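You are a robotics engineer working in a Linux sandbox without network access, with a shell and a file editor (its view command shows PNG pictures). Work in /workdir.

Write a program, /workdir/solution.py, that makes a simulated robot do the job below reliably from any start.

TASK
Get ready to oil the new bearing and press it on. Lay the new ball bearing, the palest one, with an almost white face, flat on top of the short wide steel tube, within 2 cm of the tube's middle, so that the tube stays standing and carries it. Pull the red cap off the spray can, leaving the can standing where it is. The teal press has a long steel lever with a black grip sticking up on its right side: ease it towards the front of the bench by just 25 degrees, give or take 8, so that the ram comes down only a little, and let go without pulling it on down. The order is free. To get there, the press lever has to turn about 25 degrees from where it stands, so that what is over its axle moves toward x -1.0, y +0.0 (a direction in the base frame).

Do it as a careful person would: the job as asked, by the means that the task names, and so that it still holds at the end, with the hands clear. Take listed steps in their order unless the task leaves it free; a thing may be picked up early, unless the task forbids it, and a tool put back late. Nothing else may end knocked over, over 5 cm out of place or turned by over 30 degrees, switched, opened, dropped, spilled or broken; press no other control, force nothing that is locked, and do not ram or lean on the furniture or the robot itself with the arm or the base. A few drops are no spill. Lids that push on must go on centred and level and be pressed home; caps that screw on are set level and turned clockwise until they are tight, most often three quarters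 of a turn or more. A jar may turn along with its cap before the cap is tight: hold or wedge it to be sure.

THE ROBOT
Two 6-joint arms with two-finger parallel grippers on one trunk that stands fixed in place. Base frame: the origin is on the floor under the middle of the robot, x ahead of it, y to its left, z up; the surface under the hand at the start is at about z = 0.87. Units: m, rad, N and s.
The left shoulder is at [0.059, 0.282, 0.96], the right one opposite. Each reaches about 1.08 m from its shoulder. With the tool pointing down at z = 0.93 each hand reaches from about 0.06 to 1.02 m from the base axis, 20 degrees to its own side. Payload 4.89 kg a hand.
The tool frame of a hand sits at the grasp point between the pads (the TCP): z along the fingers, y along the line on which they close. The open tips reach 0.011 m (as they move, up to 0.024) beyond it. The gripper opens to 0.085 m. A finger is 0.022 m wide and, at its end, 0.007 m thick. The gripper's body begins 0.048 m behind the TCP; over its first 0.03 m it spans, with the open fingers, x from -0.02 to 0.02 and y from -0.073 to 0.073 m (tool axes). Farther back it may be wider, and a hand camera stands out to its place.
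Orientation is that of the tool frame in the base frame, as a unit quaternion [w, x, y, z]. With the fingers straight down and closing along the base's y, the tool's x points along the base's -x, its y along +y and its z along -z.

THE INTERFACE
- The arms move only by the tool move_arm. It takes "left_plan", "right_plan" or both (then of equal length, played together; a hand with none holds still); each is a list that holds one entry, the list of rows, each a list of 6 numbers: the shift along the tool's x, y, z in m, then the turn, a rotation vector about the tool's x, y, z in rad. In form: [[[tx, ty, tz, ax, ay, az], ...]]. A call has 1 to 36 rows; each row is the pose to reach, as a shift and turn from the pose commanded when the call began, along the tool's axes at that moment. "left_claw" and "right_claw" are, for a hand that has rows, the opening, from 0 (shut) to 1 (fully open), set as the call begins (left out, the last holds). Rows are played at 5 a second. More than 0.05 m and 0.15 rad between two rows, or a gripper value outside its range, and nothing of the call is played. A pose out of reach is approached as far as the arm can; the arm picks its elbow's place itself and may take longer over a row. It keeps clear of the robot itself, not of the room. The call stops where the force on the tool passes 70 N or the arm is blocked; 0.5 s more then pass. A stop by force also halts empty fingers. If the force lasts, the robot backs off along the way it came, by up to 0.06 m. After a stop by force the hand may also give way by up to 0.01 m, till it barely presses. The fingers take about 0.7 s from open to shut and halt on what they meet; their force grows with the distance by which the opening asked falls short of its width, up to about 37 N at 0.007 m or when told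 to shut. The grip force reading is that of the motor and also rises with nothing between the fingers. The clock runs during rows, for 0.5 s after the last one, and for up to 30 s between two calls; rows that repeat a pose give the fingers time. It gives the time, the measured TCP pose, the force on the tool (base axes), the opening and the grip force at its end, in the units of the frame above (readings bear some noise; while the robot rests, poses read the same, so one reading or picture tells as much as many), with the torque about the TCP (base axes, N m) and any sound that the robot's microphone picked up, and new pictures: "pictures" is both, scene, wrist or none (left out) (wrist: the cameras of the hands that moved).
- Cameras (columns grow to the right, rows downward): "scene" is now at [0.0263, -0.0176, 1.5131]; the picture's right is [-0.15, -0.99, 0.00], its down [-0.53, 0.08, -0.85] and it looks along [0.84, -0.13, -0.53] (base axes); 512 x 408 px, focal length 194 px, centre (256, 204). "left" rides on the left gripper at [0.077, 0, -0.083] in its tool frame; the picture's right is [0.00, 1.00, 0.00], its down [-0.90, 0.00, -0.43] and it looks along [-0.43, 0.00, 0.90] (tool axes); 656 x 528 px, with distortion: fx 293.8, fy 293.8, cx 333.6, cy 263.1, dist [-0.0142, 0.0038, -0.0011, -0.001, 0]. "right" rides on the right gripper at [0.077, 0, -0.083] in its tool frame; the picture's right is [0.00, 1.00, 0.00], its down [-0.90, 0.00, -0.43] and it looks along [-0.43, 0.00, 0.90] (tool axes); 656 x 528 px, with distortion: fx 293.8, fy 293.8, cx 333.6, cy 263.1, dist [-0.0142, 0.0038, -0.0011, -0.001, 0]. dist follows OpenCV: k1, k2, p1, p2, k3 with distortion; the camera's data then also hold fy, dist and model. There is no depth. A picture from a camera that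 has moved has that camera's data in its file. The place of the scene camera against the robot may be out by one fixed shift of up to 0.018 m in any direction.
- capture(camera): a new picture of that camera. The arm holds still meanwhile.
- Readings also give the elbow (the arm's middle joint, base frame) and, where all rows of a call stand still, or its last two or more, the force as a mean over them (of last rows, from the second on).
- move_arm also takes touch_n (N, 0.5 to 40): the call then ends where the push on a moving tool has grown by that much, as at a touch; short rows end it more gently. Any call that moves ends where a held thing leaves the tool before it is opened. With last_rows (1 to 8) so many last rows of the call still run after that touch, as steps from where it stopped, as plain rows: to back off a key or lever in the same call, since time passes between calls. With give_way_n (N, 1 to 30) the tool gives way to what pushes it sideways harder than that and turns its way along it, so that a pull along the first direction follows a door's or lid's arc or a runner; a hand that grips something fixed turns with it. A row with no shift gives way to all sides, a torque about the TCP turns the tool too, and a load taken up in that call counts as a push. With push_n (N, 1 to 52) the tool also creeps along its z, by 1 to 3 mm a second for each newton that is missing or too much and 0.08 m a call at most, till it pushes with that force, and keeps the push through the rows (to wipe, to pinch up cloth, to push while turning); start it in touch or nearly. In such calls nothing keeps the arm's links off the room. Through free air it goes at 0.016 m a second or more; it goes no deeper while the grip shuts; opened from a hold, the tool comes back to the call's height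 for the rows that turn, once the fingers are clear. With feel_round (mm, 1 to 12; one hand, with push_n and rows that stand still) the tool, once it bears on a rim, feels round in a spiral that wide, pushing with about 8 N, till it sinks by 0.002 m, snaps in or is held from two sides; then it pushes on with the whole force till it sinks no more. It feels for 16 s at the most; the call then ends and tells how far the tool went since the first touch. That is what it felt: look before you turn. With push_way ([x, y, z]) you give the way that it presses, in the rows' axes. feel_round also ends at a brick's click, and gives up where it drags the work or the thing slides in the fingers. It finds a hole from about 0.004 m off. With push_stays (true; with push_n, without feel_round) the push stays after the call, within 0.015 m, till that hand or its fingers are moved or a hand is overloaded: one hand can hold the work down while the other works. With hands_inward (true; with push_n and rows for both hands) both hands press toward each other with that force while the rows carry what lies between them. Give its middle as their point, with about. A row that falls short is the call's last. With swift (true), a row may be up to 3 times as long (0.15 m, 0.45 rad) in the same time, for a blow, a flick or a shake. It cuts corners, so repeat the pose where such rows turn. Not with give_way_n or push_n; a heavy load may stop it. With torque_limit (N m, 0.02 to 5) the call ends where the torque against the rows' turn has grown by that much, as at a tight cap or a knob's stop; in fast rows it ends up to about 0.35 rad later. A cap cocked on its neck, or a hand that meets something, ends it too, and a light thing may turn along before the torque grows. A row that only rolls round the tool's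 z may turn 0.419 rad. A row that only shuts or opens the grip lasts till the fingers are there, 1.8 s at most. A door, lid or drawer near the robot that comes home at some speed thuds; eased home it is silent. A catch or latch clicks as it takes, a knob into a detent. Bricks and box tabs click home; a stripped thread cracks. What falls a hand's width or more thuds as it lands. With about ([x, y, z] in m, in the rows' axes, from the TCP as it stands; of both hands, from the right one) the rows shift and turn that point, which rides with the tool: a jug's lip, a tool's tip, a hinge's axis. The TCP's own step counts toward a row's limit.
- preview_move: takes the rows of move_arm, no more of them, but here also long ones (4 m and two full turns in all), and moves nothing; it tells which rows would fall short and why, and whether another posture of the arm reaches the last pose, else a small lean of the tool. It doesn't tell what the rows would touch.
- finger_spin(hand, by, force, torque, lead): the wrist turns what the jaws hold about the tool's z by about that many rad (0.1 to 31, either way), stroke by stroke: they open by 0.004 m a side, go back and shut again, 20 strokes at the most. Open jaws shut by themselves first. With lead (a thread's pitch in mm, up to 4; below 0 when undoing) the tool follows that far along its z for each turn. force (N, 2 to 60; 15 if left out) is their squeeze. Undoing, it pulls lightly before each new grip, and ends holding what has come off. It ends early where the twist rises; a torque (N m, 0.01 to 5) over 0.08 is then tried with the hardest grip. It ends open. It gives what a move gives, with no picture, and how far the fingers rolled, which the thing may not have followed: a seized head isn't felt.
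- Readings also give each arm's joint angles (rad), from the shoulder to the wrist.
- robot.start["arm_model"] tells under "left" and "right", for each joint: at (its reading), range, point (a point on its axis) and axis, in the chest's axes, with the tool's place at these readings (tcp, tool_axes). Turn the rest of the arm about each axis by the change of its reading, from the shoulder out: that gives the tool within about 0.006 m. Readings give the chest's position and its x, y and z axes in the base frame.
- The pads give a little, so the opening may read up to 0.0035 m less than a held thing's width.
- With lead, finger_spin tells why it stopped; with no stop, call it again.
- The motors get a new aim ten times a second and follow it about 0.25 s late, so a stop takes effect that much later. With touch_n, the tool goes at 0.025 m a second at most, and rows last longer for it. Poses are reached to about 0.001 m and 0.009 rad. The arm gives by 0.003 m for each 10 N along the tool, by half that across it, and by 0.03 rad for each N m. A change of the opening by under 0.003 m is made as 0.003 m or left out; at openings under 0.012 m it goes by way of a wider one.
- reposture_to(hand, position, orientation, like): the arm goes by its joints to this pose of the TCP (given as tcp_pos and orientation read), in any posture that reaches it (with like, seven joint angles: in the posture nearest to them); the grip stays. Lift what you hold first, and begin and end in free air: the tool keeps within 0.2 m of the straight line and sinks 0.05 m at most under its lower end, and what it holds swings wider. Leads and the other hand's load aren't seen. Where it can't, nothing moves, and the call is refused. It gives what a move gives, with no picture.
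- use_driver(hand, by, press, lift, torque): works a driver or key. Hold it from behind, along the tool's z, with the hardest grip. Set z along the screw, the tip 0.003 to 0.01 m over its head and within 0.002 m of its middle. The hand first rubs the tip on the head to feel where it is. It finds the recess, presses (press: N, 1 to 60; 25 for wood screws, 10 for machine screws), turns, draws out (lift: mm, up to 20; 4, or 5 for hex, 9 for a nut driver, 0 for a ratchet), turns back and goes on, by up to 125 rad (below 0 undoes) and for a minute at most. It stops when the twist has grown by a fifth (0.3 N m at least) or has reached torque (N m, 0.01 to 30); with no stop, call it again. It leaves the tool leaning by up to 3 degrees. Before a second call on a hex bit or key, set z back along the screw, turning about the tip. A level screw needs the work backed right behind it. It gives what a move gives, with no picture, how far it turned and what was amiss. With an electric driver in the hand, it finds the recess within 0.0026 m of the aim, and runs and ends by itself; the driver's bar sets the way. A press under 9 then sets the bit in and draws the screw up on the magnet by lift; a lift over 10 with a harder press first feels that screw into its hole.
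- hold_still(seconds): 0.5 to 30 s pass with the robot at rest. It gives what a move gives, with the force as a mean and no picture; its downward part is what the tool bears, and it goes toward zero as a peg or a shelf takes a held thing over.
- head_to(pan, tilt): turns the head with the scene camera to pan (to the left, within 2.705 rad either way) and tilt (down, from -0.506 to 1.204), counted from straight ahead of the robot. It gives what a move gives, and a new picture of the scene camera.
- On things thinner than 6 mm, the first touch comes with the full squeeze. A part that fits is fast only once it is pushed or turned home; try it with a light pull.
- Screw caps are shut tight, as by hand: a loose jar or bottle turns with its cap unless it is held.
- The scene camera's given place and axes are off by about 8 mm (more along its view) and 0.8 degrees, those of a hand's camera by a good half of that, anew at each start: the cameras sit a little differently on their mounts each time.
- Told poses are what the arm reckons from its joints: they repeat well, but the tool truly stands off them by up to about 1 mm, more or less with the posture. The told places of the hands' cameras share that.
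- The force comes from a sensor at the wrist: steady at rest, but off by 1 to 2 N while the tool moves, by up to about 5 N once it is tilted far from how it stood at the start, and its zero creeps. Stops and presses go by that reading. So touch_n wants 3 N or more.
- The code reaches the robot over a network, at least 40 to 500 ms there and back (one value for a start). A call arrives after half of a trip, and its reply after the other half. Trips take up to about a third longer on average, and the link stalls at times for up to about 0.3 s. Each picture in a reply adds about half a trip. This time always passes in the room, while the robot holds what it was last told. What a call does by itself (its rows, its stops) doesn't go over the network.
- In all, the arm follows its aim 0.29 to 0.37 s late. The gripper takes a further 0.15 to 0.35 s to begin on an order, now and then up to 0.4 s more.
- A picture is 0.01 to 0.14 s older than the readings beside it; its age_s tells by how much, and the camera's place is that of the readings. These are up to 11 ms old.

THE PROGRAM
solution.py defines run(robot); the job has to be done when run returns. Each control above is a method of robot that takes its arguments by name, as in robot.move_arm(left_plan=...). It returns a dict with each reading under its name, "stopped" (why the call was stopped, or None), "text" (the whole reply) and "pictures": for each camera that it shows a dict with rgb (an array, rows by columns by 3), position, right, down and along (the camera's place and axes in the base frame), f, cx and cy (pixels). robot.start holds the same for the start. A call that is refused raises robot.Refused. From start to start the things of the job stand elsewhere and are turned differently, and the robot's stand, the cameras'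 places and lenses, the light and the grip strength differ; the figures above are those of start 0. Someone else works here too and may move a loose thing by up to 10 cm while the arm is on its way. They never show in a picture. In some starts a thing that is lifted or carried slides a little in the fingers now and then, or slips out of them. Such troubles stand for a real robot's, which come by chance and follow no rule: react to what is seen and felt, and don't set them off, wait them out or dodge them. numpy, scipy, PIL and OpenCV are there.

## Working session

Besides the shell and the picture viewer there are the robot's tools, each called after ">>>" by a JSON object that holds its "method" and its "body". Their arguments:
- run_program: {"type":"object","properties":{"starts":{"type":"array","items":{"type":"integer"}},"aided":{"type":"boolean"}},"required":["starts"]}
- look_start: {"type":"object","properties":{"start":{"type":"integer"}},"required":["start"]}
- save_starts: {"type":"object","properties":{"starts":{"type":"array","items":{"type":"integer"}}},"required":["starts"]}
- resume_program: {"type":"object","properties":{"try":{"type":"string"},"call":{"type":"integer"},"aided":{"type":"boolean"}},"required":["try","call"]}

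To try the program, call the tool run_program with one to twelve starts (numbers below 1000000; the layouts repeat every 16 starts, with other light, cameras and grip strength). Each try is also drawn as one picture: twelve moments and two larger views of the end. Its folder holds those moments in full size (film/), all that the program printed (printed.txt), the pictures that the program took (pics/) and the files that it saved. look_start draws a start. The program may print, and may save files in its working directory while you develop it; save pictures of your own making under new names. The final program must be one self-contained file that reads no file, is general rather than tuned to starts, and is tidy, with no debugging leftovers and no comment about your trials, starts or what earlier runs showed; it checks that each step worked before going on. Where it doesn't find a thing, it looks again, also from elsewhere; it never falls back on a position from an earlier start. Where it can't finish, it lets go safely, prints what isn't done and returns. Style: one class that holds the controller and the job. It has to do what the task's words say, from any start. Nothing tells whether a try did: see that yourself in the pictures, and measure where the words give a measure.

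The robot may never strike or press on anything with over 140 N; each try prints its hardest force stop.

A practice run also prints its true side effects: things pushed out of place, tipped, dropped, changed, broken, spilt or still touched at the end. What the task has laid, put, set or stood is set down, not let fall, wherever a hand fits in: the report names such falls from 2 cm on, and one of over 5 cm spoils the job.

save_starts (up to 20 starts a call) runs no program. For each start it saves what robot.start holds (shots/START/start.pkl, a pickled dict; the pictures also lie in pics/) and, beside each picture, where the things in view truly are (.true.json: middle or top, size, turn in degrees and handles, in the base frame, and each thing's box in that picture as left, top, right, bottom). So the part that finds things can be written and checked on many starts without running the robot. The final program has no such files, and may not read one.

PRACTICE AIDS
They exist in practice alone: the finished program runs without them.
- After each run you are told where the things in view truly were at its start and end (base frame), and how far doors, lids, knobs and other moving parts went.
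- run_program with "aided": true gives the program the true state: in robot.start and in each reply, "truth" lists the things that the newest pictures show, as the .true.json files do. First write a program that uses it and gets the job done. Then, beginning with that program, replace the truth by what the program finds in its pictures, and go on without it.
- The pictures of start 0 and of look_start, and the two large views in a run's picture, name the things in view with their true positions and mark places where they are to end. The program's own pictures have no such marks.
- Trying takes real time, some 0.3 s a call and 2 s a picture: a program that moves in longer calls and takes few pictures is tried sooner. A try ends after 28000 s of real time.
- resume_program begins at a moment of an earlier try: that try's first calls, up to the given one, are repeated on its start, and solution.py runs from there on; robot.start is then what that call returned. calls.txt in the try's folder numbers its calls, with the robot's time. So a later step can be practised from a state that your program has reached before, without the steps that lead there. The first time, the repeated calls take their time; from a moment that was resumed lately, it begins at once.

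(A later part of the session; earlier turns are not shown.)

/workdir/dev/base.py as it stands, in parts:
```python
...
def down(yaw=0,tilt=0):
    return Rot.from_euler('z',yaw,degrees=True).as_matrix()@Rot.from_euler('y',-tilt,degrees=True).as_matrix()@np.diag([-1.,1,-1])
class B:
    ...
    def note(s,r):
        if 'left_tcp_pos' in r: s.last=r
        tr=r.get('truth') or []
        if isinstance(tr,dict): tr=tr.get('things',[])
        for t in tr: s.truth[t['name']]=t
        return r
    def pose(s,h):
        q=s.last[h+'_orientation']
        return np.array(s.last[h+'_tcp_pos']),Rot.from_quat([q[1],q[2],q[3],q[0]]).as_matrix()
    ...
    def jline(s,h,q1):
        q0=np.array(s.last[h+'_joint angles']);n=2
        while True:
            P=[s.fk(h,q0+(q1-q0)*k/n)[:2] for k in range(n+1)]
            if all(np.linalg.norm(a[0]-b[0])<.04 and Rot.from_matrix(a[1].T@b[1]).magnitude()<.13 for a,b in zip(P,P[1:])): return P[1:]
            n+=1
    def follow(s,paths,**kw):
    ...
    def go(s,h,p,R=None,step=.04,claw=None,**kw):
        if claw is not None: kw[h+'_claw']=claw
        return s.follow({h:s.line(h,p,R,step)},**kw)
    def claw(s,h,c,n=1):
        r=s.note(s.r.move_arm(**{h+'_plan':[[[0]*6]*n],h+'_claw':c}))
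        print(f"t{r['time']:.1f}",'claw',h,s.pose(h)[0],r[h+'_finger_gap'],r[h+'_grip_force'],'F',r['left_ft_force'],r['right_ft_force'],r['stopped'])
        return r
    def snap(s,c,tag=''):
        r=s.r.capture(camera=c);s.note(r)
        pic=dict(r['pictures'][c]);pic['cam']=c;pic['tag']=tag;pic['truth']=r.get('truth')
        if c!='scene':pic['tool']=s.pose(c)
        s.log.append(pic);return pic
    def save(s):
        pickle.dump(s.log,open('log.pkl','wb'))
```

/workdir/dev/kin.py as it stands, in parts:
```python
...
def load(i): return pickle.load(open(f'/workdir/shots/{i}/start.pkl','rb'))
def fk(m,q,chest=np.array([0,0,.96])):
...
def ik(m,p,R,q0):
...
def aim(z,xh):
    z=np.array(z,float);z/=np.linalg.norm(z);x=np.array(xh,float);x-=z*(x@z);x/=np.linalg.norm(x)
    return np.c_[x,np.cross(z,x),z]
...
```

```bash
cd /workdir; ls runs/003_start0 runs/003_start0/pics; head -c 3500 runs/003_start0/printed.txt; cat > dev/mont.py <<'E'
import sys,cv2,numpy as np
out=sys.argv[1];cols=int(sys.argv[2]);sc=float(sys.argv[3])
ims=[]
for f in sys.argv[4:]:
    im=cv2.resize(cv2.imread(f),(int(656*sc),int(528*sc)),interpolation=cv2.INTER_AREA)
    cv2.putText(im,'/'.join(f.split('/')[-3:]).replace('pics/','')[:-4],(3,14),0,.45,(0,255,0),1);ims.append(im)
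while len(ims)%cols: ims.append(ims[0]*0)
cv2.imwrite(out,np.vstack([np.hstack(ims[i:i+cols]) for i in range(0,len(ims),cols)]))
E
python3 dev/mont.py dev/a.png 4 0.72 $(ls runs/003_start0/pics/*.png | tail -n +5 | head -20)
```

```text
runs/003_start0:
calls.txt
film
film.png
log.pkl
pics
printed.txt
solution.py

runs/003_start0/pics:
000_left.json
000_left.png
000_right.json
000_right.png
000_scene.json
000_scene.png
001_left.json
001_left.png
003_left.json
003_left.png
004_right.json
004_right.png
007_left.json
007_left.png
008_right.json
008_right.png
010_left.json
010_left.png
011_right.json
011_right.png
014_left.json
014_left.png
017_left.json
017_left.png
018_right.json
018_right.png
019_scene.json
019_scene.png
021_right.json
021_right.png
022_scene.json
022_scene.png
024_right.json
024_right.png
026_right.json
026_right.png
029_right.json
029_right.png
030_scene.json
030_scene.png
038_right.json
038_right.png
041_right.json
041_right.png
043_right.json
043_right.png
045_right.json
045_right.png
046_scene.json
046_scene.png
<class 'list'>
dict_keys(['stopped', 'text', 'taken', 'truth', 'pictures'])
taken
t2.0 left [0.4803 0.2999 1.1695] err 0.0006 0.002 F [0.4, 0.0, 0.5] M [0.01, 0.06, 0.02] gap 0.0852 0.1 q [-0.033, -0.178, 0.0, 1.663, 1.487, 1.571, -0.033] None
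t2.0 right [ 0.4199 -0.1197  1.2   ] err 0.0003 0.004 F [0.3, -1.1, 0.8] M [0.17, 0.01, 0.02] gap 0.0852 0.0 q [0.407, -0.091, 0.0, 1.511, 1.421, 1.574, 0.407] None
t5.3 left [0.4997 0.3503 1.1201] err 0.0004 0.005 F [0.1, -0.1, 0.1] M [0.01, 0.0, 0.02] gap 0.0852 0.1 q [-0.15, -0.157, 0.0, 1.772, 1.611, 1.567, 0.894] None
t5.3 right [ 0.4199 -0.1994  1.1496] err 0.0007 0.01 F [0.0, 0.3, 1.7] M [-0.05, 0.01, 0.03] gap 0.0852 0.1 q [0.22, -0.216, 0.0, 1.745, 1.525, 1.56, -1.002] None
t10.0 left [0.4997 0.2994 1.1204] err 0.0008 0.007 F [-0.1, 0.5, 0.3] M [-0.06, -0.01, 0.0] gap 0.0852 0.1 q [-0.028, -0.133, 0.0, 1.752, 1.623, 1.576, -1.072] None
t10.0 right [ 0.4503 -0.2008  1.1502] err 0.0009 0.003 F [-0.8, -0.7, 0.6] M [0.08, -0.1, 0.0] gap 0.0852 0.0 q [0.209, -0.152, 0.0, 1.691, 1.539, 1.574, 1.084] None
t13.1 left [0.637  0.3698 0.9993] err 0.0007 0.008 F [0.0, -0.4, 0.1] M [0.06, -0.02, 0.01] gap 0.0852 0.1 q [-0.148, 0.227, 0.0, 1.688, 1.909, 1.566, -0.148] None
t13.1 right [ 0.4999 -0.2994  1.25  ] err 0.0006 0.006 F [0.1, 0.5, 0.0] M [-0.08, 0.0, 0.0] gap 0.0852 0.0 q [-0.031, -0.098, 0.0, 1.389, 1.295, 1.571, -0.03] None
t16.0 left [0.6366 0.3704 0.9401] err 0.0006 0.005 F [0.1, 0.0, -0.1] M [0.02, 0.0, 0.03] gap 0.0852 0.0 q [-0.148, 0.281, 0.0, 1.787, 2.07, 1.571, -0.15] None
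t16.0 right [ 0.5998 -0.399   1.3997] err 0.0011 0.007 F [-2.2, -0.9, -0.9] M [-0.04, -0.34, 0.11] gap 0.0852 0.0 q [-0.363, -0.337, 0.0, 1.773, 2.539, 1.248, -0.164] None
t18.4 right [ 0.6209 -0.5507  1.4002] err 0.0012 0.007 F [-0.9, -0.8, -1.5] M [-0.01, -0.3, 0.08] gap 0.0852 0.0 q [-0.86, -0.187, 0.0, 1.597, 2.066, 0.555, -0.833] None
t21.2 right [ 0.8115 -0.4271  1.5037] err 0.0017 0.006 F [-2.8, -1.0, -0.7] M [-0.14, -0.26, 0.11] gap 0.0852 0.1 q [-0.283, 0.239, 0.0, 1.251, 3.06, 1.283, -0.007] None
t22.9 right [ 0.9026 -0.4276  1.5053] err 0.0008 0.004 F [-2.7, -0.8, -0.8] M [-0.14, -0.27, 0.08] gap 0.0852 0.1 q [-0.236, 0.489, 0.0, 0.902, 2.962, 1.339, 0.002] None
t26.3 right [ 0.9619 -0.4283  1.5045] err 0.0006 0.004 F [-2.8, -0.5, -1.0] M [-0.17, -0.28, 0.02] gap 0.0513 0.1 q [-0.218, 0.696, 0.0, 0.565, 2.833, 1.349, 0.002] None
t29.0 claw right [ 0.9619 -0.4284  1.5045] 0.0261 36.8 F [0.2, 0.0, 0.1] [-2.5, -1.0, -0.8] None
t30.6 right [ 0.9436 -0.4285  1.5104] err 0.0027 0.008 F [5.8, -1.4, 1.4] M [-0.12, -0.56, 0.15] gap 0.0261 36.7 q [-0.225, 0.63, 0.0, 0.668, 2.878, 1.342, 0.003] None
t32.5 right [ 0.9202 -0.4284  1.5156] err 0.0007 0.002 F [4.3, -0.4, -0.2] M [-0.08, -0.48, 0.12] gap 0.0261 36.6 q [-0.232, 0.552, 0.0, 0.778, 2.899, 1.337, -0.002] None
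t34.1 right [ 0.8977 -0.4285  1.5188] err 0.0002 0.004 F [4.7, -0.9, -0.7] M [-0.16, -0.53, 0.09] gap 0.0261 36.5 q [-0.241, 0.482, 0.0, 0.876, 2.929, 1.33, 0.0] None
t35.7 right [ 0.8757 -0.4284  1.52  ] err 0.0004 0.004 F [4.0, -0.2, -0.5] M [-0.14, -0.52, 0.05] gap 0.0261 36.8 q [-0.253, 0.417, 0.0, 0.97, 2.962, 1.309, 0.002] None
t37.3 right [ 0.8535 -0.4284  1.5195] err 0.0009 0.005 F [3.8, -0.2, -0.2] M [-0.22, -0.61, 0.07] gap 0.0261 36.4 q [-0.265, 0.354, 0.0, 1.059, 2.981, 1.299, 0.0] None
{'name': 'press lever', 'centre': [0.865, -0.428, 1.41], 'handles': [[0.856, -0.428, 1.519]], 'moves': 'turns', 'axis': [0.0, -1.0, 0.0], 'pivot': [0.876, -
```

View /workdir/dev/a.png

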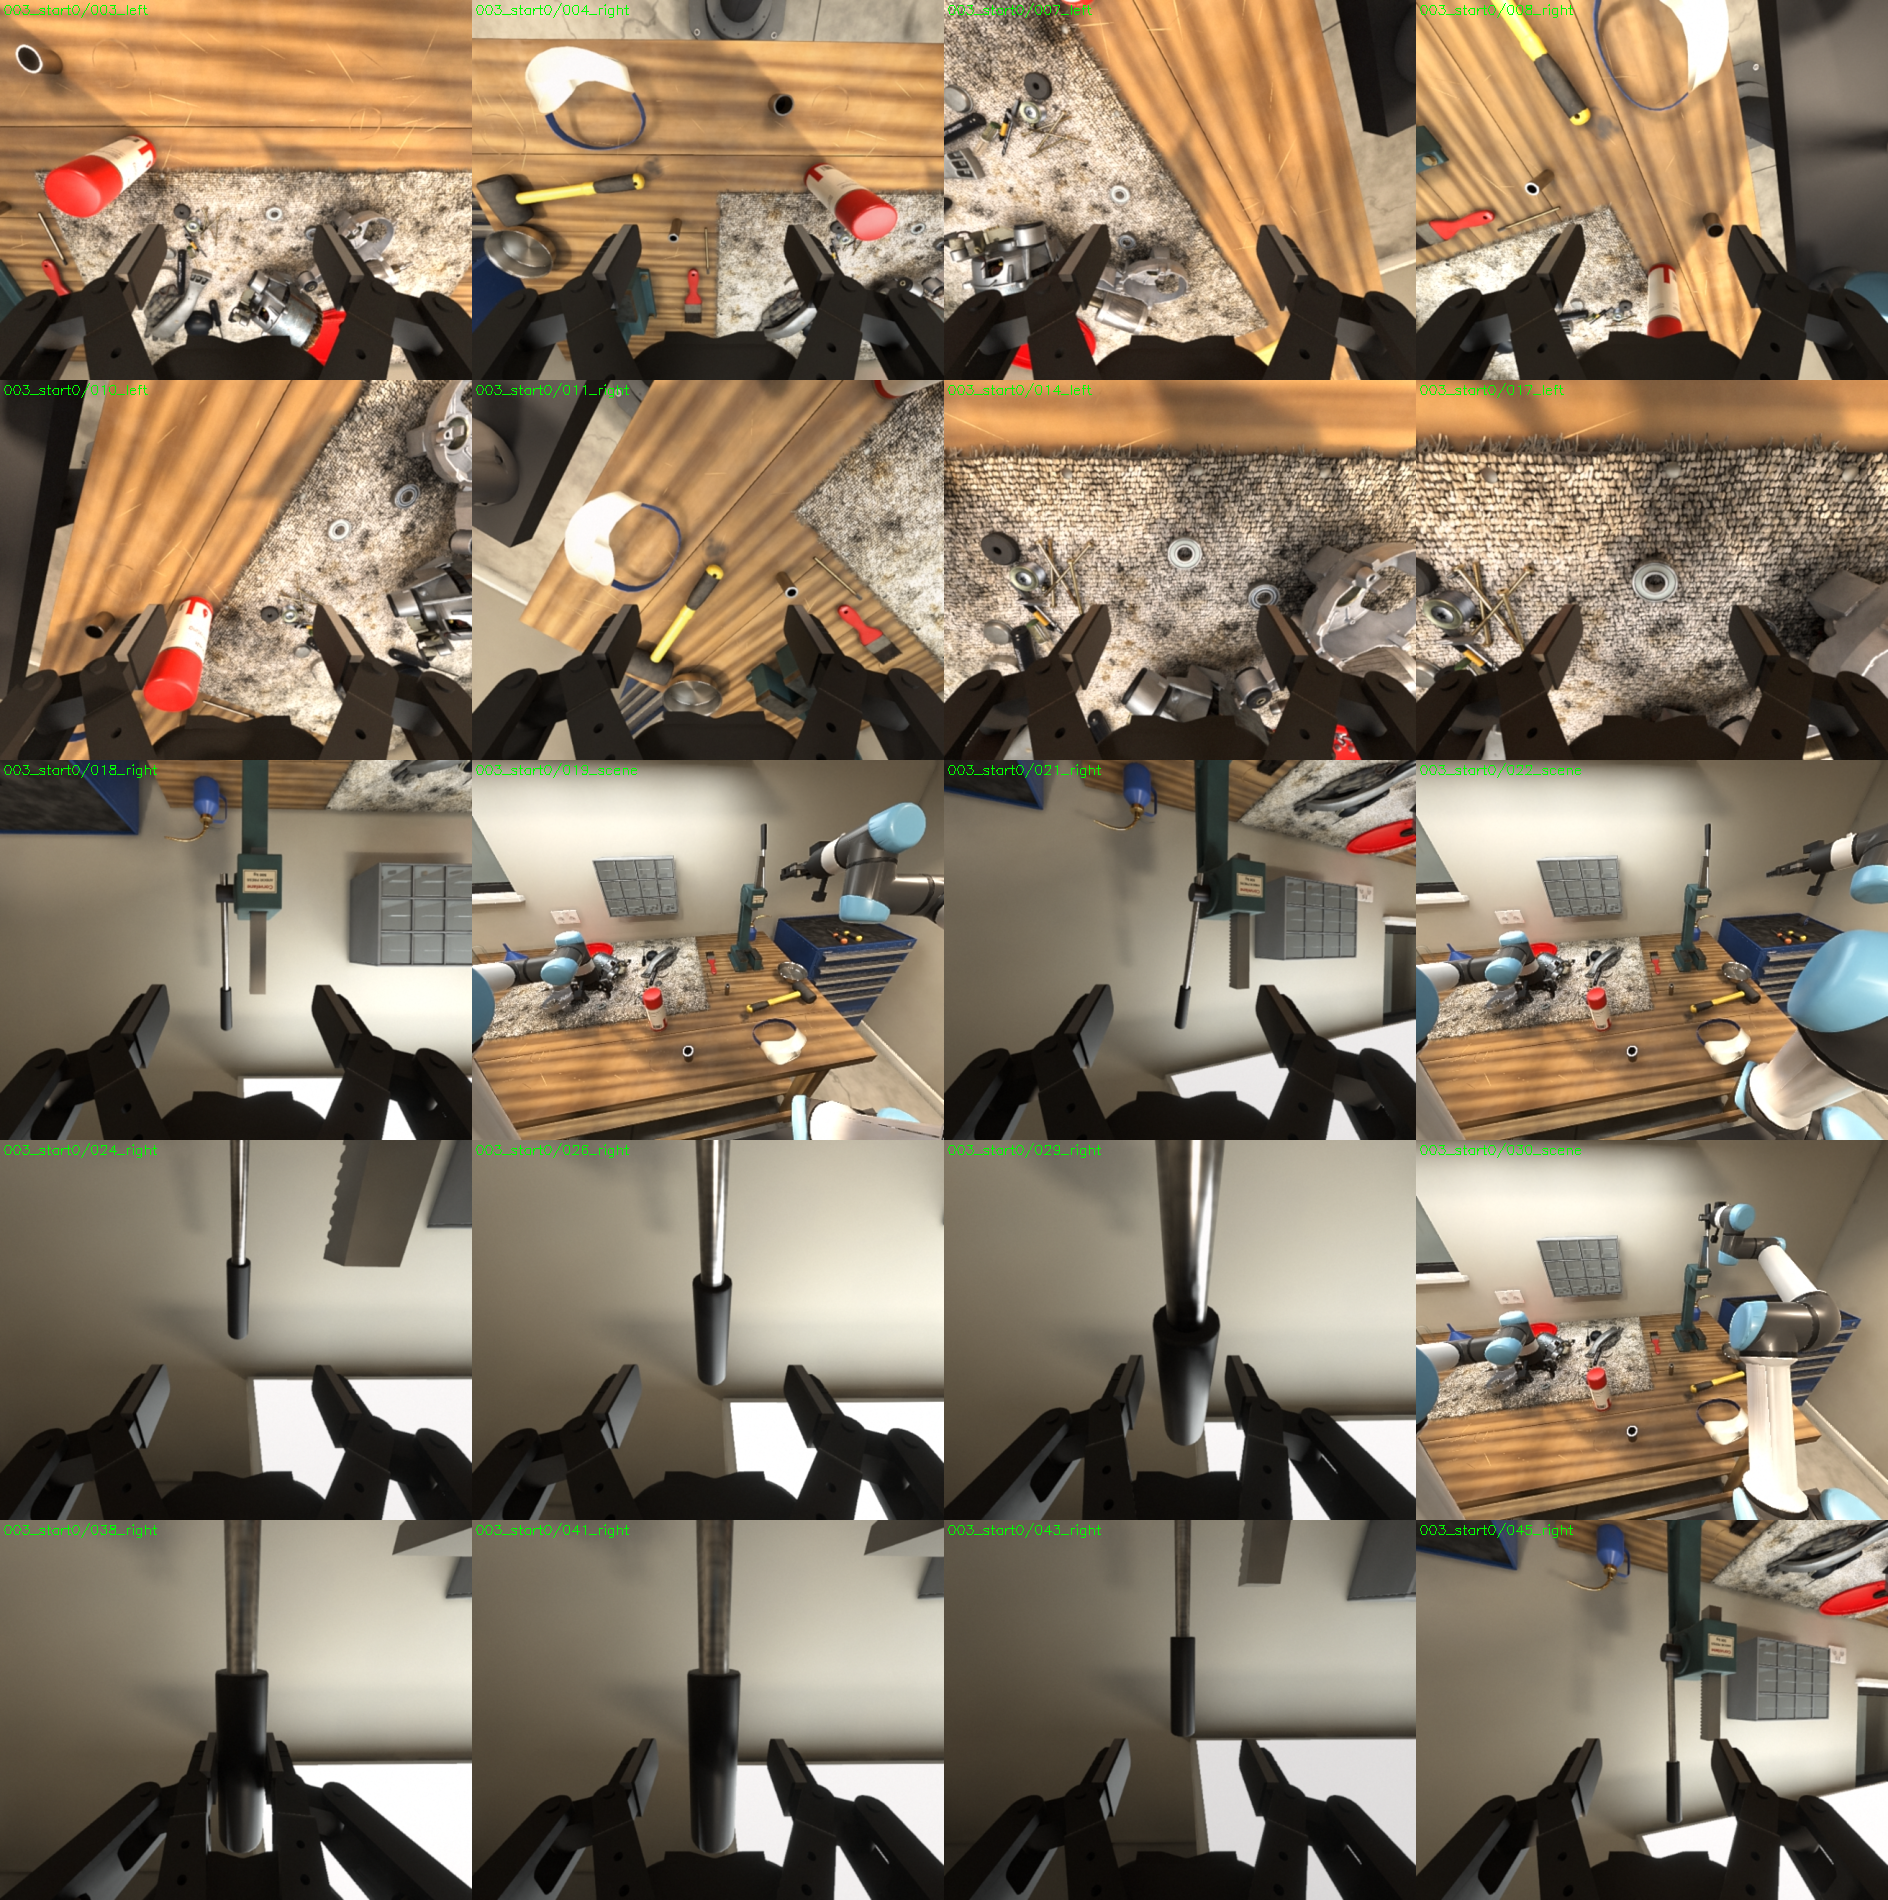

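```bash
cd /workdir; cat > dev/k2.py <<'E'
from kin import *
np.set_printoptions(precision=2,suppress=True,linewidth=200)
s=load(0);m=s['arm_model']['left']
for P in([.27,-.03,.96],[.2,.1,.96],[.51,.11,.96],[.435,-.08,.96],[.55,-.18,.96]):
  for psi in(-150,-130,-110,-90,-70,-50):
    th=np.radians(25);a=np.radians(psi)
    R=aim([np.cos(a)*np.cos(th),np.sin(a)*np.cos(th),-np.sin(th)],[0,0,-1])
    for seed in([0,.1,0,1.8,1.9,.5,1.57],[0,.1,0,1.8,1.9,.5,-1.57],[0,.1,0,1.8,.5,.8,-.5]):
        q=ik(m,np.array(P),R,seed)
        if q is not None and q[5]>0:
            pts=fk(m,q)[2];print(P,psi,q,'elbow',pts[3],'w1',pts[4],'w2',pts[5],'w3',pts[6]);break
    else: print(P,psi,None)
E
cd dev; python3 k2.py
```

```text
[0.27, -0.03, 0.96] -150 [ 0.45  0.3   0.    1.89  1.31  0.73 -2.59] elbow [0.17 0.36 1.37] w1 [0.46 0.22 1.14] w2 [0.4  0.11 1.14] w3 [0.38 0.03 1.02]
[0.27, -0.03, 0.96] -130 [ 0.37  0.13  0.    2.17  1.71  0.54 -2.24] elbow [0.11 0.39 1.38] w1 [0.38 0.29 1.12] w2 [0.33 0.17 1.12] w3 [0.35 0.07 1.02]
[0.27, -0.03, 0.96] -110 [ 0.34  0.06  0.    2.47  2.51  0.44 -1.59] elbow [0.08 0.41 1.38] w1 [0.29 0.33 1.06] w2 [0.25 0.21 1.06] w3 [0.31 0.09 1.02]
[0.27, -0.03, 0.96] -90 [ 0.39  0.22  0.    2.63  3.53  0.58 -0.8 ] elbow [0.14 0.38 1.37] w1 [0.25 0.34 1.  ] w2 [0.2  0.22 1.  ] w3 [0.27 0.1  1.02]
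[0.27, -0.03, 0.96] -70 [ 0.56  0.32  0.    2.67  4.03  0.98 -0.32] elbow [0.17 0.34 1.36] w1 [0.22 0.31 0.98] w2 [0.15 0.2  0.98] w3 [0.23 0.09 1.02]
[0.27, -0.03, 0.96] -50 [ 0.85  0.36  0.    2.61  4.11  1.55 -0.01] elbow [0.15 0.3  1.36] w1 [0.2  0.25 0.97] w2 [0.1  0.17 0.97] w3 [0.19 0.07 1.02]
[0.2, 0.1, 0.96] -150 [ 0.22  0.01  0.    2.22  1.22  0.91 -2.77] elbow [0.06 0.41 1.39] w1 [0.37 0.35 1.15] w2 [0.34 0.22 1.15] w3 [0.31 0.16 1.02]
[0.2, 0.1, 0.96] -130 [ 0.06 -0.2   0.    2.42  1.31  0.75 -2.62] elbow [-0.03  0.42  1.38] w1 [0.29 0.4  1.14] w2 [0.28 0.27 1.14] w3 [0.28 0.2  1.02]
[0.2, 0.1, 0.96] -110 [-0.1  -0.51  0.    2.62  1.36  0.61 -2.42] elbow [-0.15  0.39  1.33] w1 [0.19 0.43 1.13] w2 [0.2  0.3  1.13] w3 [0.24 0.22 1.02]
[0.2, 0.1, 0.96] -90 [-0.27 -1.03  0.    2.77  1.23  0.51 -2.14] elbow [-0.29  0.32  1.18] w1 [0.08 0.42 1.11] w2 [0.12 0.3  1.11] w3 [0.2  0.23 1.02]
[0.2, 0.1, 0.96] -70 None
[0.2, 0.1, 0.96] -50 None
[0.51, 0.11, 0.96] -150 [ 0.1   0.62  0.    1.36  0.93  1.01 -2.85] elbow [0.31 0.39 1.31] w1 [0.66 0.35 1.15] w2 [0.65 0.22 1.15] w3 [0.62 0.17 1.02]
[0.51, 0.11, 0.96] -130 [ 0.01  0.47  0.    1.62  1.16  0.79 -2.66] elbow [0.25 0.41 1.34] w1 [0.59 0.41 1.14] w2 [0.59 0.28 1.14] w3 [0.59 0.21 1.02]
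[0.51, 0.11, 0.96] -110 [-0.06  0.31  0.    1.91  1.52  0.59 -2.37] elbow [0.19 0.42 1.36] w1 [0.5  0.44 1.13] w2 [0.51 0.31 1.13] w3 [0.55 0.23 1.02]
[0.51, 0.11, 0.96] -90 [-0.1   0.19  0.    2.23  2.21  0.45 -1.8 ] elbow [0.14 0.42 1.38] w1 [0.4  0.45 1.08] w2 [0.41 0.32 1.08] w3 [0.51 0.24 1.02]
[0.51, 0.11, 0.96] -70 [-0.08  0.27  0.    2.44  3.23  0.51 -0.99] elbow [0.17 0.42 1.37] w1 [0.34 0.44 1.01] w2 [0.35 0.31 1.01] w3 [0.47 0.23 1.02]
[0.51, 0.11, 0.96] -50 [ 0.03  0.36  0.    2.51  3.83  0.82 -0.45] elbow [0.21 0.41 1.36] w1 [0.31 0.41 0.98] w2 [0.31 0.28 0.98] w3 [0.43 0.21 1.02]
[0.435, -0.08, 0.96] -150 [ 0.41  0.64  0.    1.35  1.08  0.76 -2.62] elbow [0.29 0.31 1.3 ] w1 [0.62 0.17 1.14] w2 [0.57 0.05 1.14] w3 [ 0.55 -0.02  1.02]
[0.435, -0.08, 0.96] -130 [ 0.35  0.47  0.    1.69  1.53  0.55 -2.28] elbow [0.24 0.35 1.34] w1 [0.54 0.24 1.12] w2 [0.5  0.12 1.12] w3 [0.52 0.02 1.02]
[0.435, -0.08, 0.96] -110 [ 0.33  0.37  0.    2.02  2.35  0.44 -1.62] elbow [0.2  0.36 1.36] w1 [0.46 0.28 1.07] w2 [0.42 0.16 1.07] w3 [0.48 0.04 1.02]
[0.435, -0.08, 0.96] -90 [ 0.35  0.43  0.    2.2   3.27  0.55 -0.85] elbow [0.23 0.35 1.35] w1 [0.4  0.29 1.  ] w2 [0.36 0.17 1.  ] w3 [0.43 0.05 1.02]
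[0.435, -0.08, 0.96] -70 [ 0.45  0.47  0.    2.28  3.74  0.89 -0.39] elbow [0.23 0.33 1.34] w1 [0.37 0.26 0.98] w2 [0.31 0.15 0.98] w3 [0.39 0.04 1.02]
[0.435, -0.08, 0.96] -50 [ 0.62  0.48  0.    2.29  3.89  1.34 -0.11] elbow [0.22 0.3  1.34] w1 [0.33 0.22 0.97] w2 [0.26 0.11 0.97] w3 [0.35 0.02 1.02]
[0.55, -0.18, 0.96] -150 [ 0.46  1.06  0.    0.58  0.77  0.71 -2.57] elbow [0.39 0.25 1.17] w1 [0.74 0.07 1.14] w2 [ 0.68 -0.04  1.14] w3 [ 0.66 -0.12  1.02]
[0.55, -0.18, 0.96] -130 [ 0.42  0.79  0.    1.16  1.43  0.51 -2.16] elbow [0.33 0.29 1.26] w1 [0.66 0.14 1.11] w2 [0.61 0.02 1.11] w3 [ 0.63 -0.08  1.02]
[0.55, -0.18, 0.96] -110 [ 0.41  0.68  0.    1.55  2.37  0.44 -1.42] elbow [0.3  0.31 1.29] w1 [0.59 0.18 1.05] w2 [0.53 0.07 1.05] w3 [ 0.59 -0.06  1.02]
[0.55, -0.18, 0.96] -90 [ 0.44  0.69  0.    1.72  3.16  0.61 -0.73] elbow [0.3  0.3  1.29] w1 [0.54 0.19 0.99] w2 [0.48 0.07 0.99] w3 [ 0.55 -0.05  1.02]
[0.55, -0.18, 0.96] -70 [ 0.52  0.68  0.    1.81  3.52  0.95 -0.34] elbow [0.29 0.28 1.29] w1 [0.49 0.16 0.98] w2 [0.43 0.05 0.98] w3 [ 0.51 -0.06  1.02]
[0.55, -0.18, 0.96] -50 [ 0.65  0.68  0.    1.84  3.64  1.37 -0.1 ] elbow [0.27 0.25 1.29] w1 [0.45 0.12 0.97] w2 [0.37 0.01 0.97] w3 [ 0.47 -0.08  1.02]
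```

```bash
cd /workdir; cat > dev/e2.py <<'E'
def side(psi,th):
    a,t=np.radians([psi,th]);return aim([np.cos(a)*np.cos(t),np.sin(a)*np.cos(t),-np.sin(t)],[0,0,-1])
def run(robot):
    b=B(robot);T=b.truth
    can=np.array(T['penetrating oil can']['centre']);tube=np.array(T['wide drift tube']['centre']);bp=np.array(T['new bearing']['centre'])
    psi=-110;R=side(psi,25);d=np.array([np.cos(np.radians(psi)),np.sin(np.radians(psi)),0])
    g=np.r_[can[:2],.962]-d*.005
    pre=g-d*.11+[0,0,.03]
    hi=pre+[0,0,.15]
    q=b.ik('left',hi,R,[.2,.3,0,2,2.2,.45,-1.6]);print(q)
    b.follow({'left':b.jline('left',q)})
    b.go('left',pre,R);b.snap('left','pre')
    Rr=down(psi+180)
    b.go('right',np.r_[can[:2],1.16],Rr);b.snap('right','over');b.snap('scene')
    b.go('left',g-d*.06,R);b.snap('left','pre')
    b.go('left',g,R,touch_n=5);b.snap('left','at');b.snap('right','over')
    b.claw('left',0);b.snap('left','held');b.snap('right','held');print(T['penetrating oil can'])
    b.go('right',np.r_[can[:2],1.08],Rr);b.snap('right','over')
    b.go('right',np.r_[can[:2],1.028],Rr,touch_n=5);b.snap('right','at');b.snap('scene')
    b.claw('right',0);b.snap('right','held');b.snap('left','held')
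    for k in range(10):
        b.note(robot.move_arm(right_plan=[[[0,0,-.003,0,0,0]]]));r=b.last
        print(k,r['right_tcp_pos'],r['left_tcp_pos'],r['right_ft_force'],r['left_ft_force'],r['right_finger_gap'],r['stopped'],r.get('sound'),[l for l in r['text'].split('\n') if 'sound' in l or 'heard' in l])
    b.go('right',np.r_[can[:2],1.11],Rr,step=.01);b.snap('right','off');b.snap('left','off');print(T['penetrating oil can'],T['lid'])
    b.note(robot.hold_still(seconds=1));print(b.last['text'])
    b.claw('left',1);b.go('left',g-d*.06,R,step=.02);b.go('left',pre,R);b.snap('left','pre');b.go('left',hi,R)
    spot=np.array([.38,-.13])
    b.go('right',np.r_[spot,1.11],Rr);b.snap('right','carry');b.go('right',np.r_[spot,.92],Rr);b.snap('right','carry')
    b.go('right',np.r_[spot,.885],Rr,step=.003,touch_n=3);print(b.last['text'])
    b.claw('right',1);b.go('right',np.r_[spot,1.1],Rr);b.snap('right','set');print(T['lid'])
    b.go('right',[.45,-.3,1.2],down(0))
    q=b.ik('left',np.r_[bp[:2],1.1],down(0),robot.start['left_joint angles'])
    b.follow({'left':b.jline('left',q)});b.snap('left','hover')
    b.go('left',np.r_[bp[:2],.96],down(0),claw=.65);b.snap('left','hover');print(T['new bearing'])
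    b.go('left',np.r_[bp[:2],.92],down(0));b.snap('left','hover')
    b.go('left',np.r_[bp[:2],.88],down(0),step=.003,touch_n=4)
    p=b.pose('left')[0]
    b.go('left',p+[0,0,.004],down(0));b.snap('left','at')
    b.claw('left',0);b.snap('left','held')
    b.go('left',p+[0,0,.05],down(0));b.snap('left','held');print(T['new bearing'],b.pose('left')[0])
    off=np.array(T['new bearing']['centre'])-b.pose('left')[0]
    b.go('left',[.37,.35,.96],down(0));b.snap('left','held')
    b.go('left',np.r_[tube[:2],.96]-[off[0],off[1],0],down(0));b.snap('left','held');print(T['new bearing'],T['wide drift tube'])
    b.go('left',np.r_[tube[:2],.93]-off,down(0));b.snap('left','held')
    b.go('left',np.r_[tube[:2],.905]-off,down(0),step=.002,touch_n=3);b.snap('left','placed');print(T['new bearing'],T['wide drift tube'])
    b.claw('left',.6);b.snap('left','placed')
    b.go('left',np.r_[tube[:2],1.0],down(0));b.snap('left','placed');print(T['new bearing'],T['wide drift tube'])
    b.save()
E
cat dev/base.py dev/e2.py > solution.py
```

```text
(no output)
```

>>> {"method": "run_program", "body": {"starts": [0], "aided": true}}

```text
start 0: the program ran to its end; ended at 88 s after 75 calls; force stops 0; side effects: none; picture: runs/004_start0/film.png
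truly, at the start (base frame, m): new bearing middle [0.637, 0.37, 0.882], turned -120.0 degrees; wide drift tube middle [0.367, 0.001, 0.89], turned 18.0 degrees; penetrating oil can middle [0.512, 0.111, 0.951], turned 146.0 degrees; press lever middle [0.925, -0.428, 1.402], turned to 0.0 degrees (shut 0.0, open 190.0); lid middle [0.512, 0.111, 1.023], turned 146.0 degrees; press ram middle [0.83, -0.37, 1.325], slid to 0.0 (shut 0.0, open 0.112); narrow drift tube middle [0.63, -0.2, 0.9], turned -90.0 degrees; safety goggles middle [0.371, -0.324, 0.907], turned -78.0 degrees; long bolt middle [0.658, 0.244, 0.884], turned 131.0 degrees; grub screw middle [0.635, 0.211, 0.879], turned 131.0 degrees; inner ring middle [0.637, 0.37, 0.882], turned to 0.0 degrees (shut 0.0, open 360.0); pulley screw middle [0.664, 0.201, 0.885], turned -90.0 degrees; long bolt middle [0.665, 0.233, 0.882], turned 13.0 degrees; rubber foot middle [0.635, 0.179, 0.882], turned -90.0 degrees; belt pulley middle [0.664, 0.201, 0.884], turned -90.0 degrees; long bolt middle [0.685, 0.249, 0.884], turned -3.0 degrees
truly, at the end (base frame, m): new bearing middle [0.367, 0.002, 0.915], turned -120.0 degrees; wide drift tube middle [0.367, 0.001, 0.89], turned 18.0 degrees; penetrating oil can middle [0.511, 0.111, 0.951], turned 146.0 degrees; press lever middle [0.925, -0.428, 1.402], turned to 0.0 degrees (shut 0.0, open 190.0); inner ring middle [0.367, 0.002, 0.915], turned to -0.0 degrees (shut 0.0, open 360.0); lid middle [0.381, -0.129, 0.893], turned 146.0 degrees; safety goggles middle [0.371, -0.324, 0.907], turned -78.0 degrees; rubber foot middle [0.635, 0.179, 0.882], turned -90.0 degrees; narrow drift tube middle [0.63, -0.2, 0.9], turned -90.0 degrees; grub screw middle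 [0.635, 0.211, 0.879], turned 131.0 degrees; pulley screw middle [0.664, 0.201, 0.885], turned -90.0 degrees; belt pulley middle [0.664, 0.201, 0.884], turned -90.0 degrees; rubber mallet middle [0.54, -0.42, 0.899], turned -82.0 degrees; long bolt middle [0.665, 0.233, 0.882], turned 13.0 degrees; long bolt middle [0.666, 0.224, 0.88], turned 147.0 degrees; long bolt middle [0.658, 0.244, 0.884], turned 131.0 degrees
truly, parts that move: press lever turns from 0 (shut) to 190 (open) degrees: 0 at the start, 0 to 0 on the way, 0 at the end; press ram slides from 0 (shut) to 112 (open) mm: 0 at the start, 0 to 0 on the way, 0 at the end; inner ring turns from 0 (shut) to 360 (open) degrees: 0 at the start, 0 to 0 on the way, -0 at the end; inner ring turns from 0 (shut) to 360 (open) degrees: 0 at the start, 0 to 0 on the way, 0 at the end; inner ring turns from 0 (shut) to 360 (open) degrees: 0 at the start, 0 to 0 on the way, 0 at the end; inner ring turns from 0 (shut) to 360 (open) degrees: -0 at the start, -0 to -0 on the way, -0 at the end; inner ring turns from 0 (shut) to 360 (open) degrees: -0 at the start, -0 to -0 on the way, -0 at the end
0.035, 0.035, 0.011], 'yaw': -120.0, 'tilt': 0, 'foot_top_z': [0.935, 0.946]} {'name': 'wide drift tube', 'centre': [0.367, 0.001, 0.89], 'size': [0.034, 0.034, 0.04], 'yaw': 18.0, 'tilt': 0, 'foot_top_z': [0.87, 0.91]}
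t81.9 left [0.367  0.0018 0.9494] err 0.0004 0.006 F [-0.1, 0.2, -0.2] M [0.0, -0.02, 0.01] gap 0.0348 36.9 q [0.675, 0.138, 0.0, 1.936, 2.07, 1.571, 0.674] None
t84.9 left [0.3673 0.0015 0.9347] err 0.0102 0.006 F [-0.3, 0.4, 0.8] M [-0.02, -0.03, 0.03] gap 0.0348 36.8 q [0.675, 0.157, 0.0, 1.957, 2.11, 1.571, 0.674] stopped in row 10 (left hand): the force on the tool changed by as much as was asked; the commanded pose now lies on the row's line, as far along as the tool got
time: 84.9
left_tcp_pos: [0.3673, 0.0015, 0.9347]
left_orientation: [-0.002, 0.002, 1.0, 0.001]
left_ft_force: [-0.3, 0.4, 0.8]
left_moment: [-0.02, -0.03, 0.03]
left_finger_gap: 0.0348
left_grip_force: 36.8
left_joint angles: [0.675, 0.157, 0.0, 1.957, 2.11, 1.571, 0.674]
left_elbow: [0.108, 0.3731, 1.3799]
right_tcp_pos: [0.4489, -0.3003, 1.1995]
right_orientation: [0.0, 0.002, 1.0, 0.002]
right_ft_force: [0.0, -0.2, 0.5]
right_moment: [0.01, 0.01, -0.02]
right_finger_gap: 0.0852
right_grip_force: 0.2
right_joint angles: [-0.038, -0.241, 0.0, 1.635, 1.393, 1.567, -0.035]
right_elbow: [-0.0411, -0.4092, 1.373]
left joints allow a turn about the tool's z of: [3.665, -2.269]
chest position: [-0.0, 0.0, 0.9599]
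chest axes: [[1.0, 0.0, 0.0], [0.0, 1.0, 0.0], [0.0, 0.0, 1.0]]
head pan, tilt: [-0.155, 0.562]
stopped in row 10 (left hand): the force on the tool changed by as much as was asked; the commanded pose now lies on the row's line, as far along as the tool got
{'name': 'new bearing', 'centre': [0.367, 0.002, 0.916], 'size': [0.035, 0.035, 0.011], 'yaw': -120.0, 'tilt': 0, 'foot_top_z': [0.91, 0.921]} {'name': 'wide drift tube', 'centre': [0.367, 0.001, 0.89], 'size': [0.034, 0.034, 0.04], 'yaw': 18.0, 'tilt': 0, 'foot_top_z': [0.87, 0.91]}
t86.5 claw left [0.3673 0.0015 0.9347] 0.0507 0.1 F [0.1, 0.1, 0.4] [-0.2, -0.9, 0.7] None
t88.0 left [0.3663 0.0017 1.0001] err 0.001 0.005 F [0.1, 0.4, 0.0] M [-0.04, 0.01, 0.01] gap 0.0507 0.1 q [0.677, 0.082, 0.0, 1.859, 1.943, 1.571, 0.674] None
{'name': 'new bearing', 'centre': [0.367, 0.002, 0.915], 'size': [0.035, 0.035, 0.011], 'yaw': -120.0, 'tilt': 0, 'foot_top_z': [0.91, 0.921]} {'name': 'wide drift tube', 'centre': [0.367, 0.001, 0.89], 'size': [0.034, 0.034, 0.04], 'yaw': 18.0, 'tilt': 0, 'foot_top_z': [0.87, 0.91]}
```

```bash
cd /workdir; grep -vE '^(left_|right_|chest|head|time)' runs/004_start0/printed.txt | sed 's/ q \[[^]]*\]//' | cut -c1-230 | head -75; ls runs/004_start0/pics/*.png | wc -l;  python3 dev/mont.py dev/a.png 5 0.6 $(ls runs/004_start0/pics/*.png | tail -n +4 )
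```

```text
[-0.2479  0.2324  0.      1.4721  0.8259  0.7233 -2.5855]
t5.0 left [0.5515 0.2191 1.1418] err 0.0003 0.004 F [-0.6, -0.1, -0.1] M [0.01, -0.07, 0.19] gap 0.0852 0.1 None
t6.7 left [0.5503 0.2183 0.9923] err 0.0013 0.008 F [-0.2, 0.0, 0.5] M [0.11, -0.05, 0.15] gap 0.0852 0.0 None
t9.7 right [0.5117 0.111  1.1603] err 0.0004 0.006 F [0.2, -0.7, 0.8] M [0.11, 0.02, 0.05] gap 0.0852 0.1 None
t11.4 left [0.5342 0.1724 0.9627] err 0.0008 0.006 F [-0.3, -0.1, -0.2] M [0.02, -0.03, 0.13] gap 0.0852 0.1 None
t14.9 left [0.5139 0.1159 0.9617] err 0.0004 0.009 F [-0.1, 0.2, -0.2] M [0.01, -0.02, 0.15] gap 0.0852 0.0 None
t17.7 claw left [0.5141 0.1161 0.9618] 0.0657 36.7 F [-0.1, -0.1, -0.2] [-0.3, -0.7, 0.7] None
{'name': 'penetrating oil can', 'centre': [0.512, 0.111, 0.951], 'size': [0.066, 0.066, 0.162], 'yaw': 146.0, 'tilt': 0, 'foot_top_z': [0.87, 1.032]}
t19.4 right [0.5117 0.1117 1.0801] err 0.0008 0.006 F [0.3, -0.4, 0.8] M [0.04, 0.03, 0.05] gap 0.0852 0.0 None
t22.5 right [0.5121 0.1106 1.0283] err 0.0005 0.006 F [0.3, -1.0, 0.5] M [0.15, 0.03, 0.02] gap 0.0852 0.0 None
t25.1 claw right [0.5117 0.1107 1.0284] 0.0651 36.7 F [-2.6, 0.2, 2.4] [1.4, -0.6, 0.4] None
0 [0.5118, 0.1106, 1.0286] [0.5142, 0.116, 0.962] [0.2, 0.2, -3.8] [-0.6, 0.2, 1.3] 0.0651 None None []
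1 [0.5119, 0.1107, 1.0305] [0.5144, 0.1159, 0.9635] [0.7, 0.7, -10.0] [-1.2, -0.2, 7.7] 0.0651 None None []
2 [0.5124, 0.111, 1.0375] [0.5142, 0.1163, 0.9618] [-0.1, -0.2, -0.5] [-0.3, 0.7, 0.3] 0.0651 None None ['heard: pop']
3 [0.5122, 0.1108, 1.04] [0.5142, 0.1162, 0.9619] [-0.4, -1.2, -0.2] [-0.2, 0.7, 0.0] 0.0651 None None []
4 [0.5122, 0.1108, 1.0431] [0.5142, 0.1162, 0.9618] [0.5, -0.9, -0.6] [-0.3, 0.8, 0.0] 0.0651 None None []
5 [0.512, 0.1108, 1.0459] [0.5142, 0.1162, 0.9618] [0.0, -0.9, -0.4] [-0.2, 0.7, -0.1] 0.0651 None None []
6 [0.5121, 0.1107, 1.0491] [0.5142, 0.1162, 0.9618] [0.1, -0.3, -0.3] [-0.3, 0.7, -0.1] 0.0651 None None []
7 [0.5124, 0.1109, 1.052] [0.5142, 0.1162, 0.9618] [0.0, -0.4, 0.2] [-0.4, 0.7, 0.1] 0.0651 None None []
8 [0.512, 0.1109, 1.0552] [0.5142, 0.1162, 0.9618] [-0.2, -0.1, -0.1] [-0.2, 0.6, 0.1] 0.0651 None None []
9 [0.5119, 0.1112, 1.0581] [0.5142, 0.1162, 0.9618] [0.1, 0.2, -0.5] [-0.3, 0.5, 0.1] 0.0651 None None []
t37.8 right [0.5118 0.1099 1.1097] err 0.0012 0.004 F [0.2, -0.8, -0.8] M [0.07, 0.02, -0.02] gap 0.0651 37.0 None
{'name': 'penetrating oil can', 'centre': [0.512, 0.111, 0.951], 'size': [0.066, 0.066, 0.162], 'yaw': 146.0, 'tilt': 0, 'foot_top_z': [0.87, 1.032]} {'name': 'lid', 'centre': [0.512, 0.111, 1.104], 'size': [0.066, 0.066, 0.046], 
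t41.3 claw left [0.5137 0.1158 0.9618] 0.0852 0.1 F [-0.6, -0.2, 0.2] [0.1, -1.0, -0.8] None
t42.8 left [0.5341 0.1717 0.962 ] err 0.0004 0.007 F [-0.3, -0.4, 0.0] M [0.05, -0.05, 0.13] gap 0.0852 0.1 None
t44.0 left [0.5515 0.2193 0.9912] err 0.0009 0.006 F [-0.5, -0.1, -0.2] M [0.02, -0.07, 0.18] gap 0.0852 0.1 None
t46.0 left [0.5514 0.2192 1.1422] err 0.0003 0.005 F [-0.4, 0.0, -0.2] M [0.02, -0.03, 0.16] gap 0.0852 0.1 None
t48.4 right [ 0.3795 -0.1293  1.1085] err 0.0017 0.006 F [0.4, -0.1, 0.6] M [0.02, 0.07, 0.03] gap 0.0651 35.8 None
t50.5 right [ 0.3799 -0.1303  0.9205] err 0.0006 0.002 F [0.1, -0.9, 0.5] M [0.12, 0.01, 0.01] gap 0.0651 36.5 None
t53.3 right [ 0.3809 -0.1292  0.8985] err 0.0136 0.002 F [0.0, -0.7, 1.2] M [0.09, -0.01, 0.01] gap 0.0651 36.3 stopped in row 10 (right hand): the force on the tool changed by as much as was asked; the commanded pose now lies on 
right joints allow a turn about the tool's z of: [3.84, -2.269]
stopped in row 10 (right hand): the force on the tool changed by as much as was asked; the commanded pose now lies on the row's line, as far along as the tool got
right joints allow a turn about the tool's z of: [3.84, -2.269]
stopped in row 10 (right hand): the force on the tool changed by as much as was asked; the commanded pose now lies on the row's line, as far along as the tool got
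t54.7 claw right [ 0.3808 -0.1292  0.8985] 0.0852 0.1 F [-0.6, 0.0, 0.0] [0.2, -0.5, 0.9] None
t56.7 right [ 0.3792 -0.1302  1.0998] err 0.0008 0.006 F [-0.2, -0.6, -0.4] M [0.1, -0.02, 0.0] gap 0.0852 0.1 None
{'name': 'lid', 'centre': [0.381, -0.129, 0.893], 'size': [0.066, 0.066, 0.046], 'yaw': 146.0, 'tilt': 0, 'foot_top_z': [0.87, 0.915]}
t59.8 right [ 0.4489 -0.3003  1.1995] err 0.0012 0.008 F [-0.1, -0.3, 0.6] M [0.03, -0.01, -0.01] gap 0.0852 0.1 None
t64.8 left [0.6365 0.3697 1.0995] err 0.0008 0.002 F [-0.3, -0.2, -0.1] M [0.06, -0.04, 0.01] gap 0.0852 0.0 None
t66.7 left [0.6378 0.3702 0.9609] err 0.0012 0.002 F [-0.1, -0.2, 0.3] M [0.04, -0.02, 0.03] gap 0.0552 0.1 None
{'name': 'new bearing', 'centre': [0.637, 0.37, 0.882], 'size': [0.035, 0.035, 0.011], 'yaw': -120.0, 'tilt': 0, 'foot_top_z': [0.877, 0.888]}
t68.2 left [0.637  0.3702 0.9198] err 0.0003 0.007 F [0.0, 0.1, 0.4] M [0.01, 0.0, 0.03] gap 0.0552 0.0 None
t71.0 left [0.6373 0.3704 0.8978] err 0.0178 0.003 F [0.1, 0.4, 1.1] M [-0.04, 0.01, 0.05] gap 0.0552 0.5 stopped in row 10 (left hand): the force on the tool changed by as much as was asked; the commanded pose now lies on the row
left joints allow a turn about the tool's z of: [2.793, -3.142]
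stopped in row 10 (left hand): the force on the tool changed by as much as was asked; the commanded pose now lies on the row's line, as far along as the tool got
t72.1 left [0.6373 0.3702 0.9017] err 0.0002 0.005 F [0.1, 0.5, 0.1] M [-0.05, 0.02, 0.01] gap 0.0552 0.0 None
t73.9 claw left [0.6373 0.3702 0.9017] 0.0348 36.5 F [0.1, 0.4, 0.0] [-0.3, -0.2, 0.7] None
t75.4 left [0.6369 0.3704 0.9475] err 0.0005 0.009 F [-0.1, 0.2, -0.6] M [0.01, -0.01, 0.0] gap 0.0348 36.8 None
{'name': 'new bearing', 'centre': [0.637, 0.37, 0.928], 'size': [0.035, 0.035, 0.011], 'yaw': -120.0, 'tilt': 0, 'foot_top_z': [0.923, 0.934]} [0.6369 0.3704 0.9475]
t77.8 left [0.3702 0.3491 0.9596] err 0.001 0.006 F [0.4, 0.3, -0.8] M [-0.03, 0.05, 0.0] gap 0.0348 36.2 None
t80.7 left [0.3658 0.0014 0.96  ] err 0.0011 0.006 F [0.1, 0.4, -0.4] M [-0.04, 0.02, -0.01] gap 0.0348 36.5 None
{'name': 'new bearing', 'centre': [0.366, 0.002, 0.941], 'size': [0.035, 0.035, 0.011], 'yaw': -120.0, 'tilt': 0, 'foot_top_z': [0.935, 0.946]} {'name': 'wide drift tube', 'centre': [0.367, 0.001, 0.89], 'size': [0.034, 0.034, 0.0
t81.9 left [0.367  0.0018 0.9494] err 0.0004 0.006 F [-0.1, 0.2, -0.2] M [0.0, -0.02, 0.01] gap 0.0348 36.9 None
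t84.9 left [0.3673 0.0015 0.9347] err 0.0102 0.006 F [-0.3, 0.4, 0.8] M [-0.02, -0.03, 0.03] gap 0.0348 36.8 stopped in row 10 (left hand): the force on the tool changed by as much as was asked; the commanded pose now lies on the 
left joints allow a turn about the tool's z of: [3.665, -2.269]
stopped in row 10 (left hand): the force on the tool changed by as much as was asked; the commanded pose now lies on the row's line, as far along as the tool got
{'name': 'new bearing', 'centre': [0.367, 0.002, 0.916], 'size': [0.035, 0.035, 0.011], 'yaw': -120.0, 'tilt': 0, 'foot_top_z': [0.91, 0.921]} {'name': 'wide drift tube', 'centre': [0.367, 0.001, 0.89], 'size': [0.034, 0.034, 0.04
t86.5 claw left [0.3673 0.0015 0.9347] 0.0507 0.1 F [0.1, 0.1, 0.4] [-0.2, -0.9, 0.7] None
t88.0 left [0.3663 0.0017 1.0001] err 0.001 0.005 F [0.1, 0.4, 0.0] M [-0.04, 0.01, 0.01] gap 0.0507 0.1 None
{'name': 'new bearing', 'centre': [0.367, 0.002, 0.915], 'size': [0.035, 0.035, 0.011], 'yaw': -120.0, 'tilt': 0, 'foot_top_z': [0.91, 0.921]} {'name': 'wide drift tube', 'centre': [0.367, 0.001, 0.89], 'size': [0.034, 0.034, 0.04
34
```

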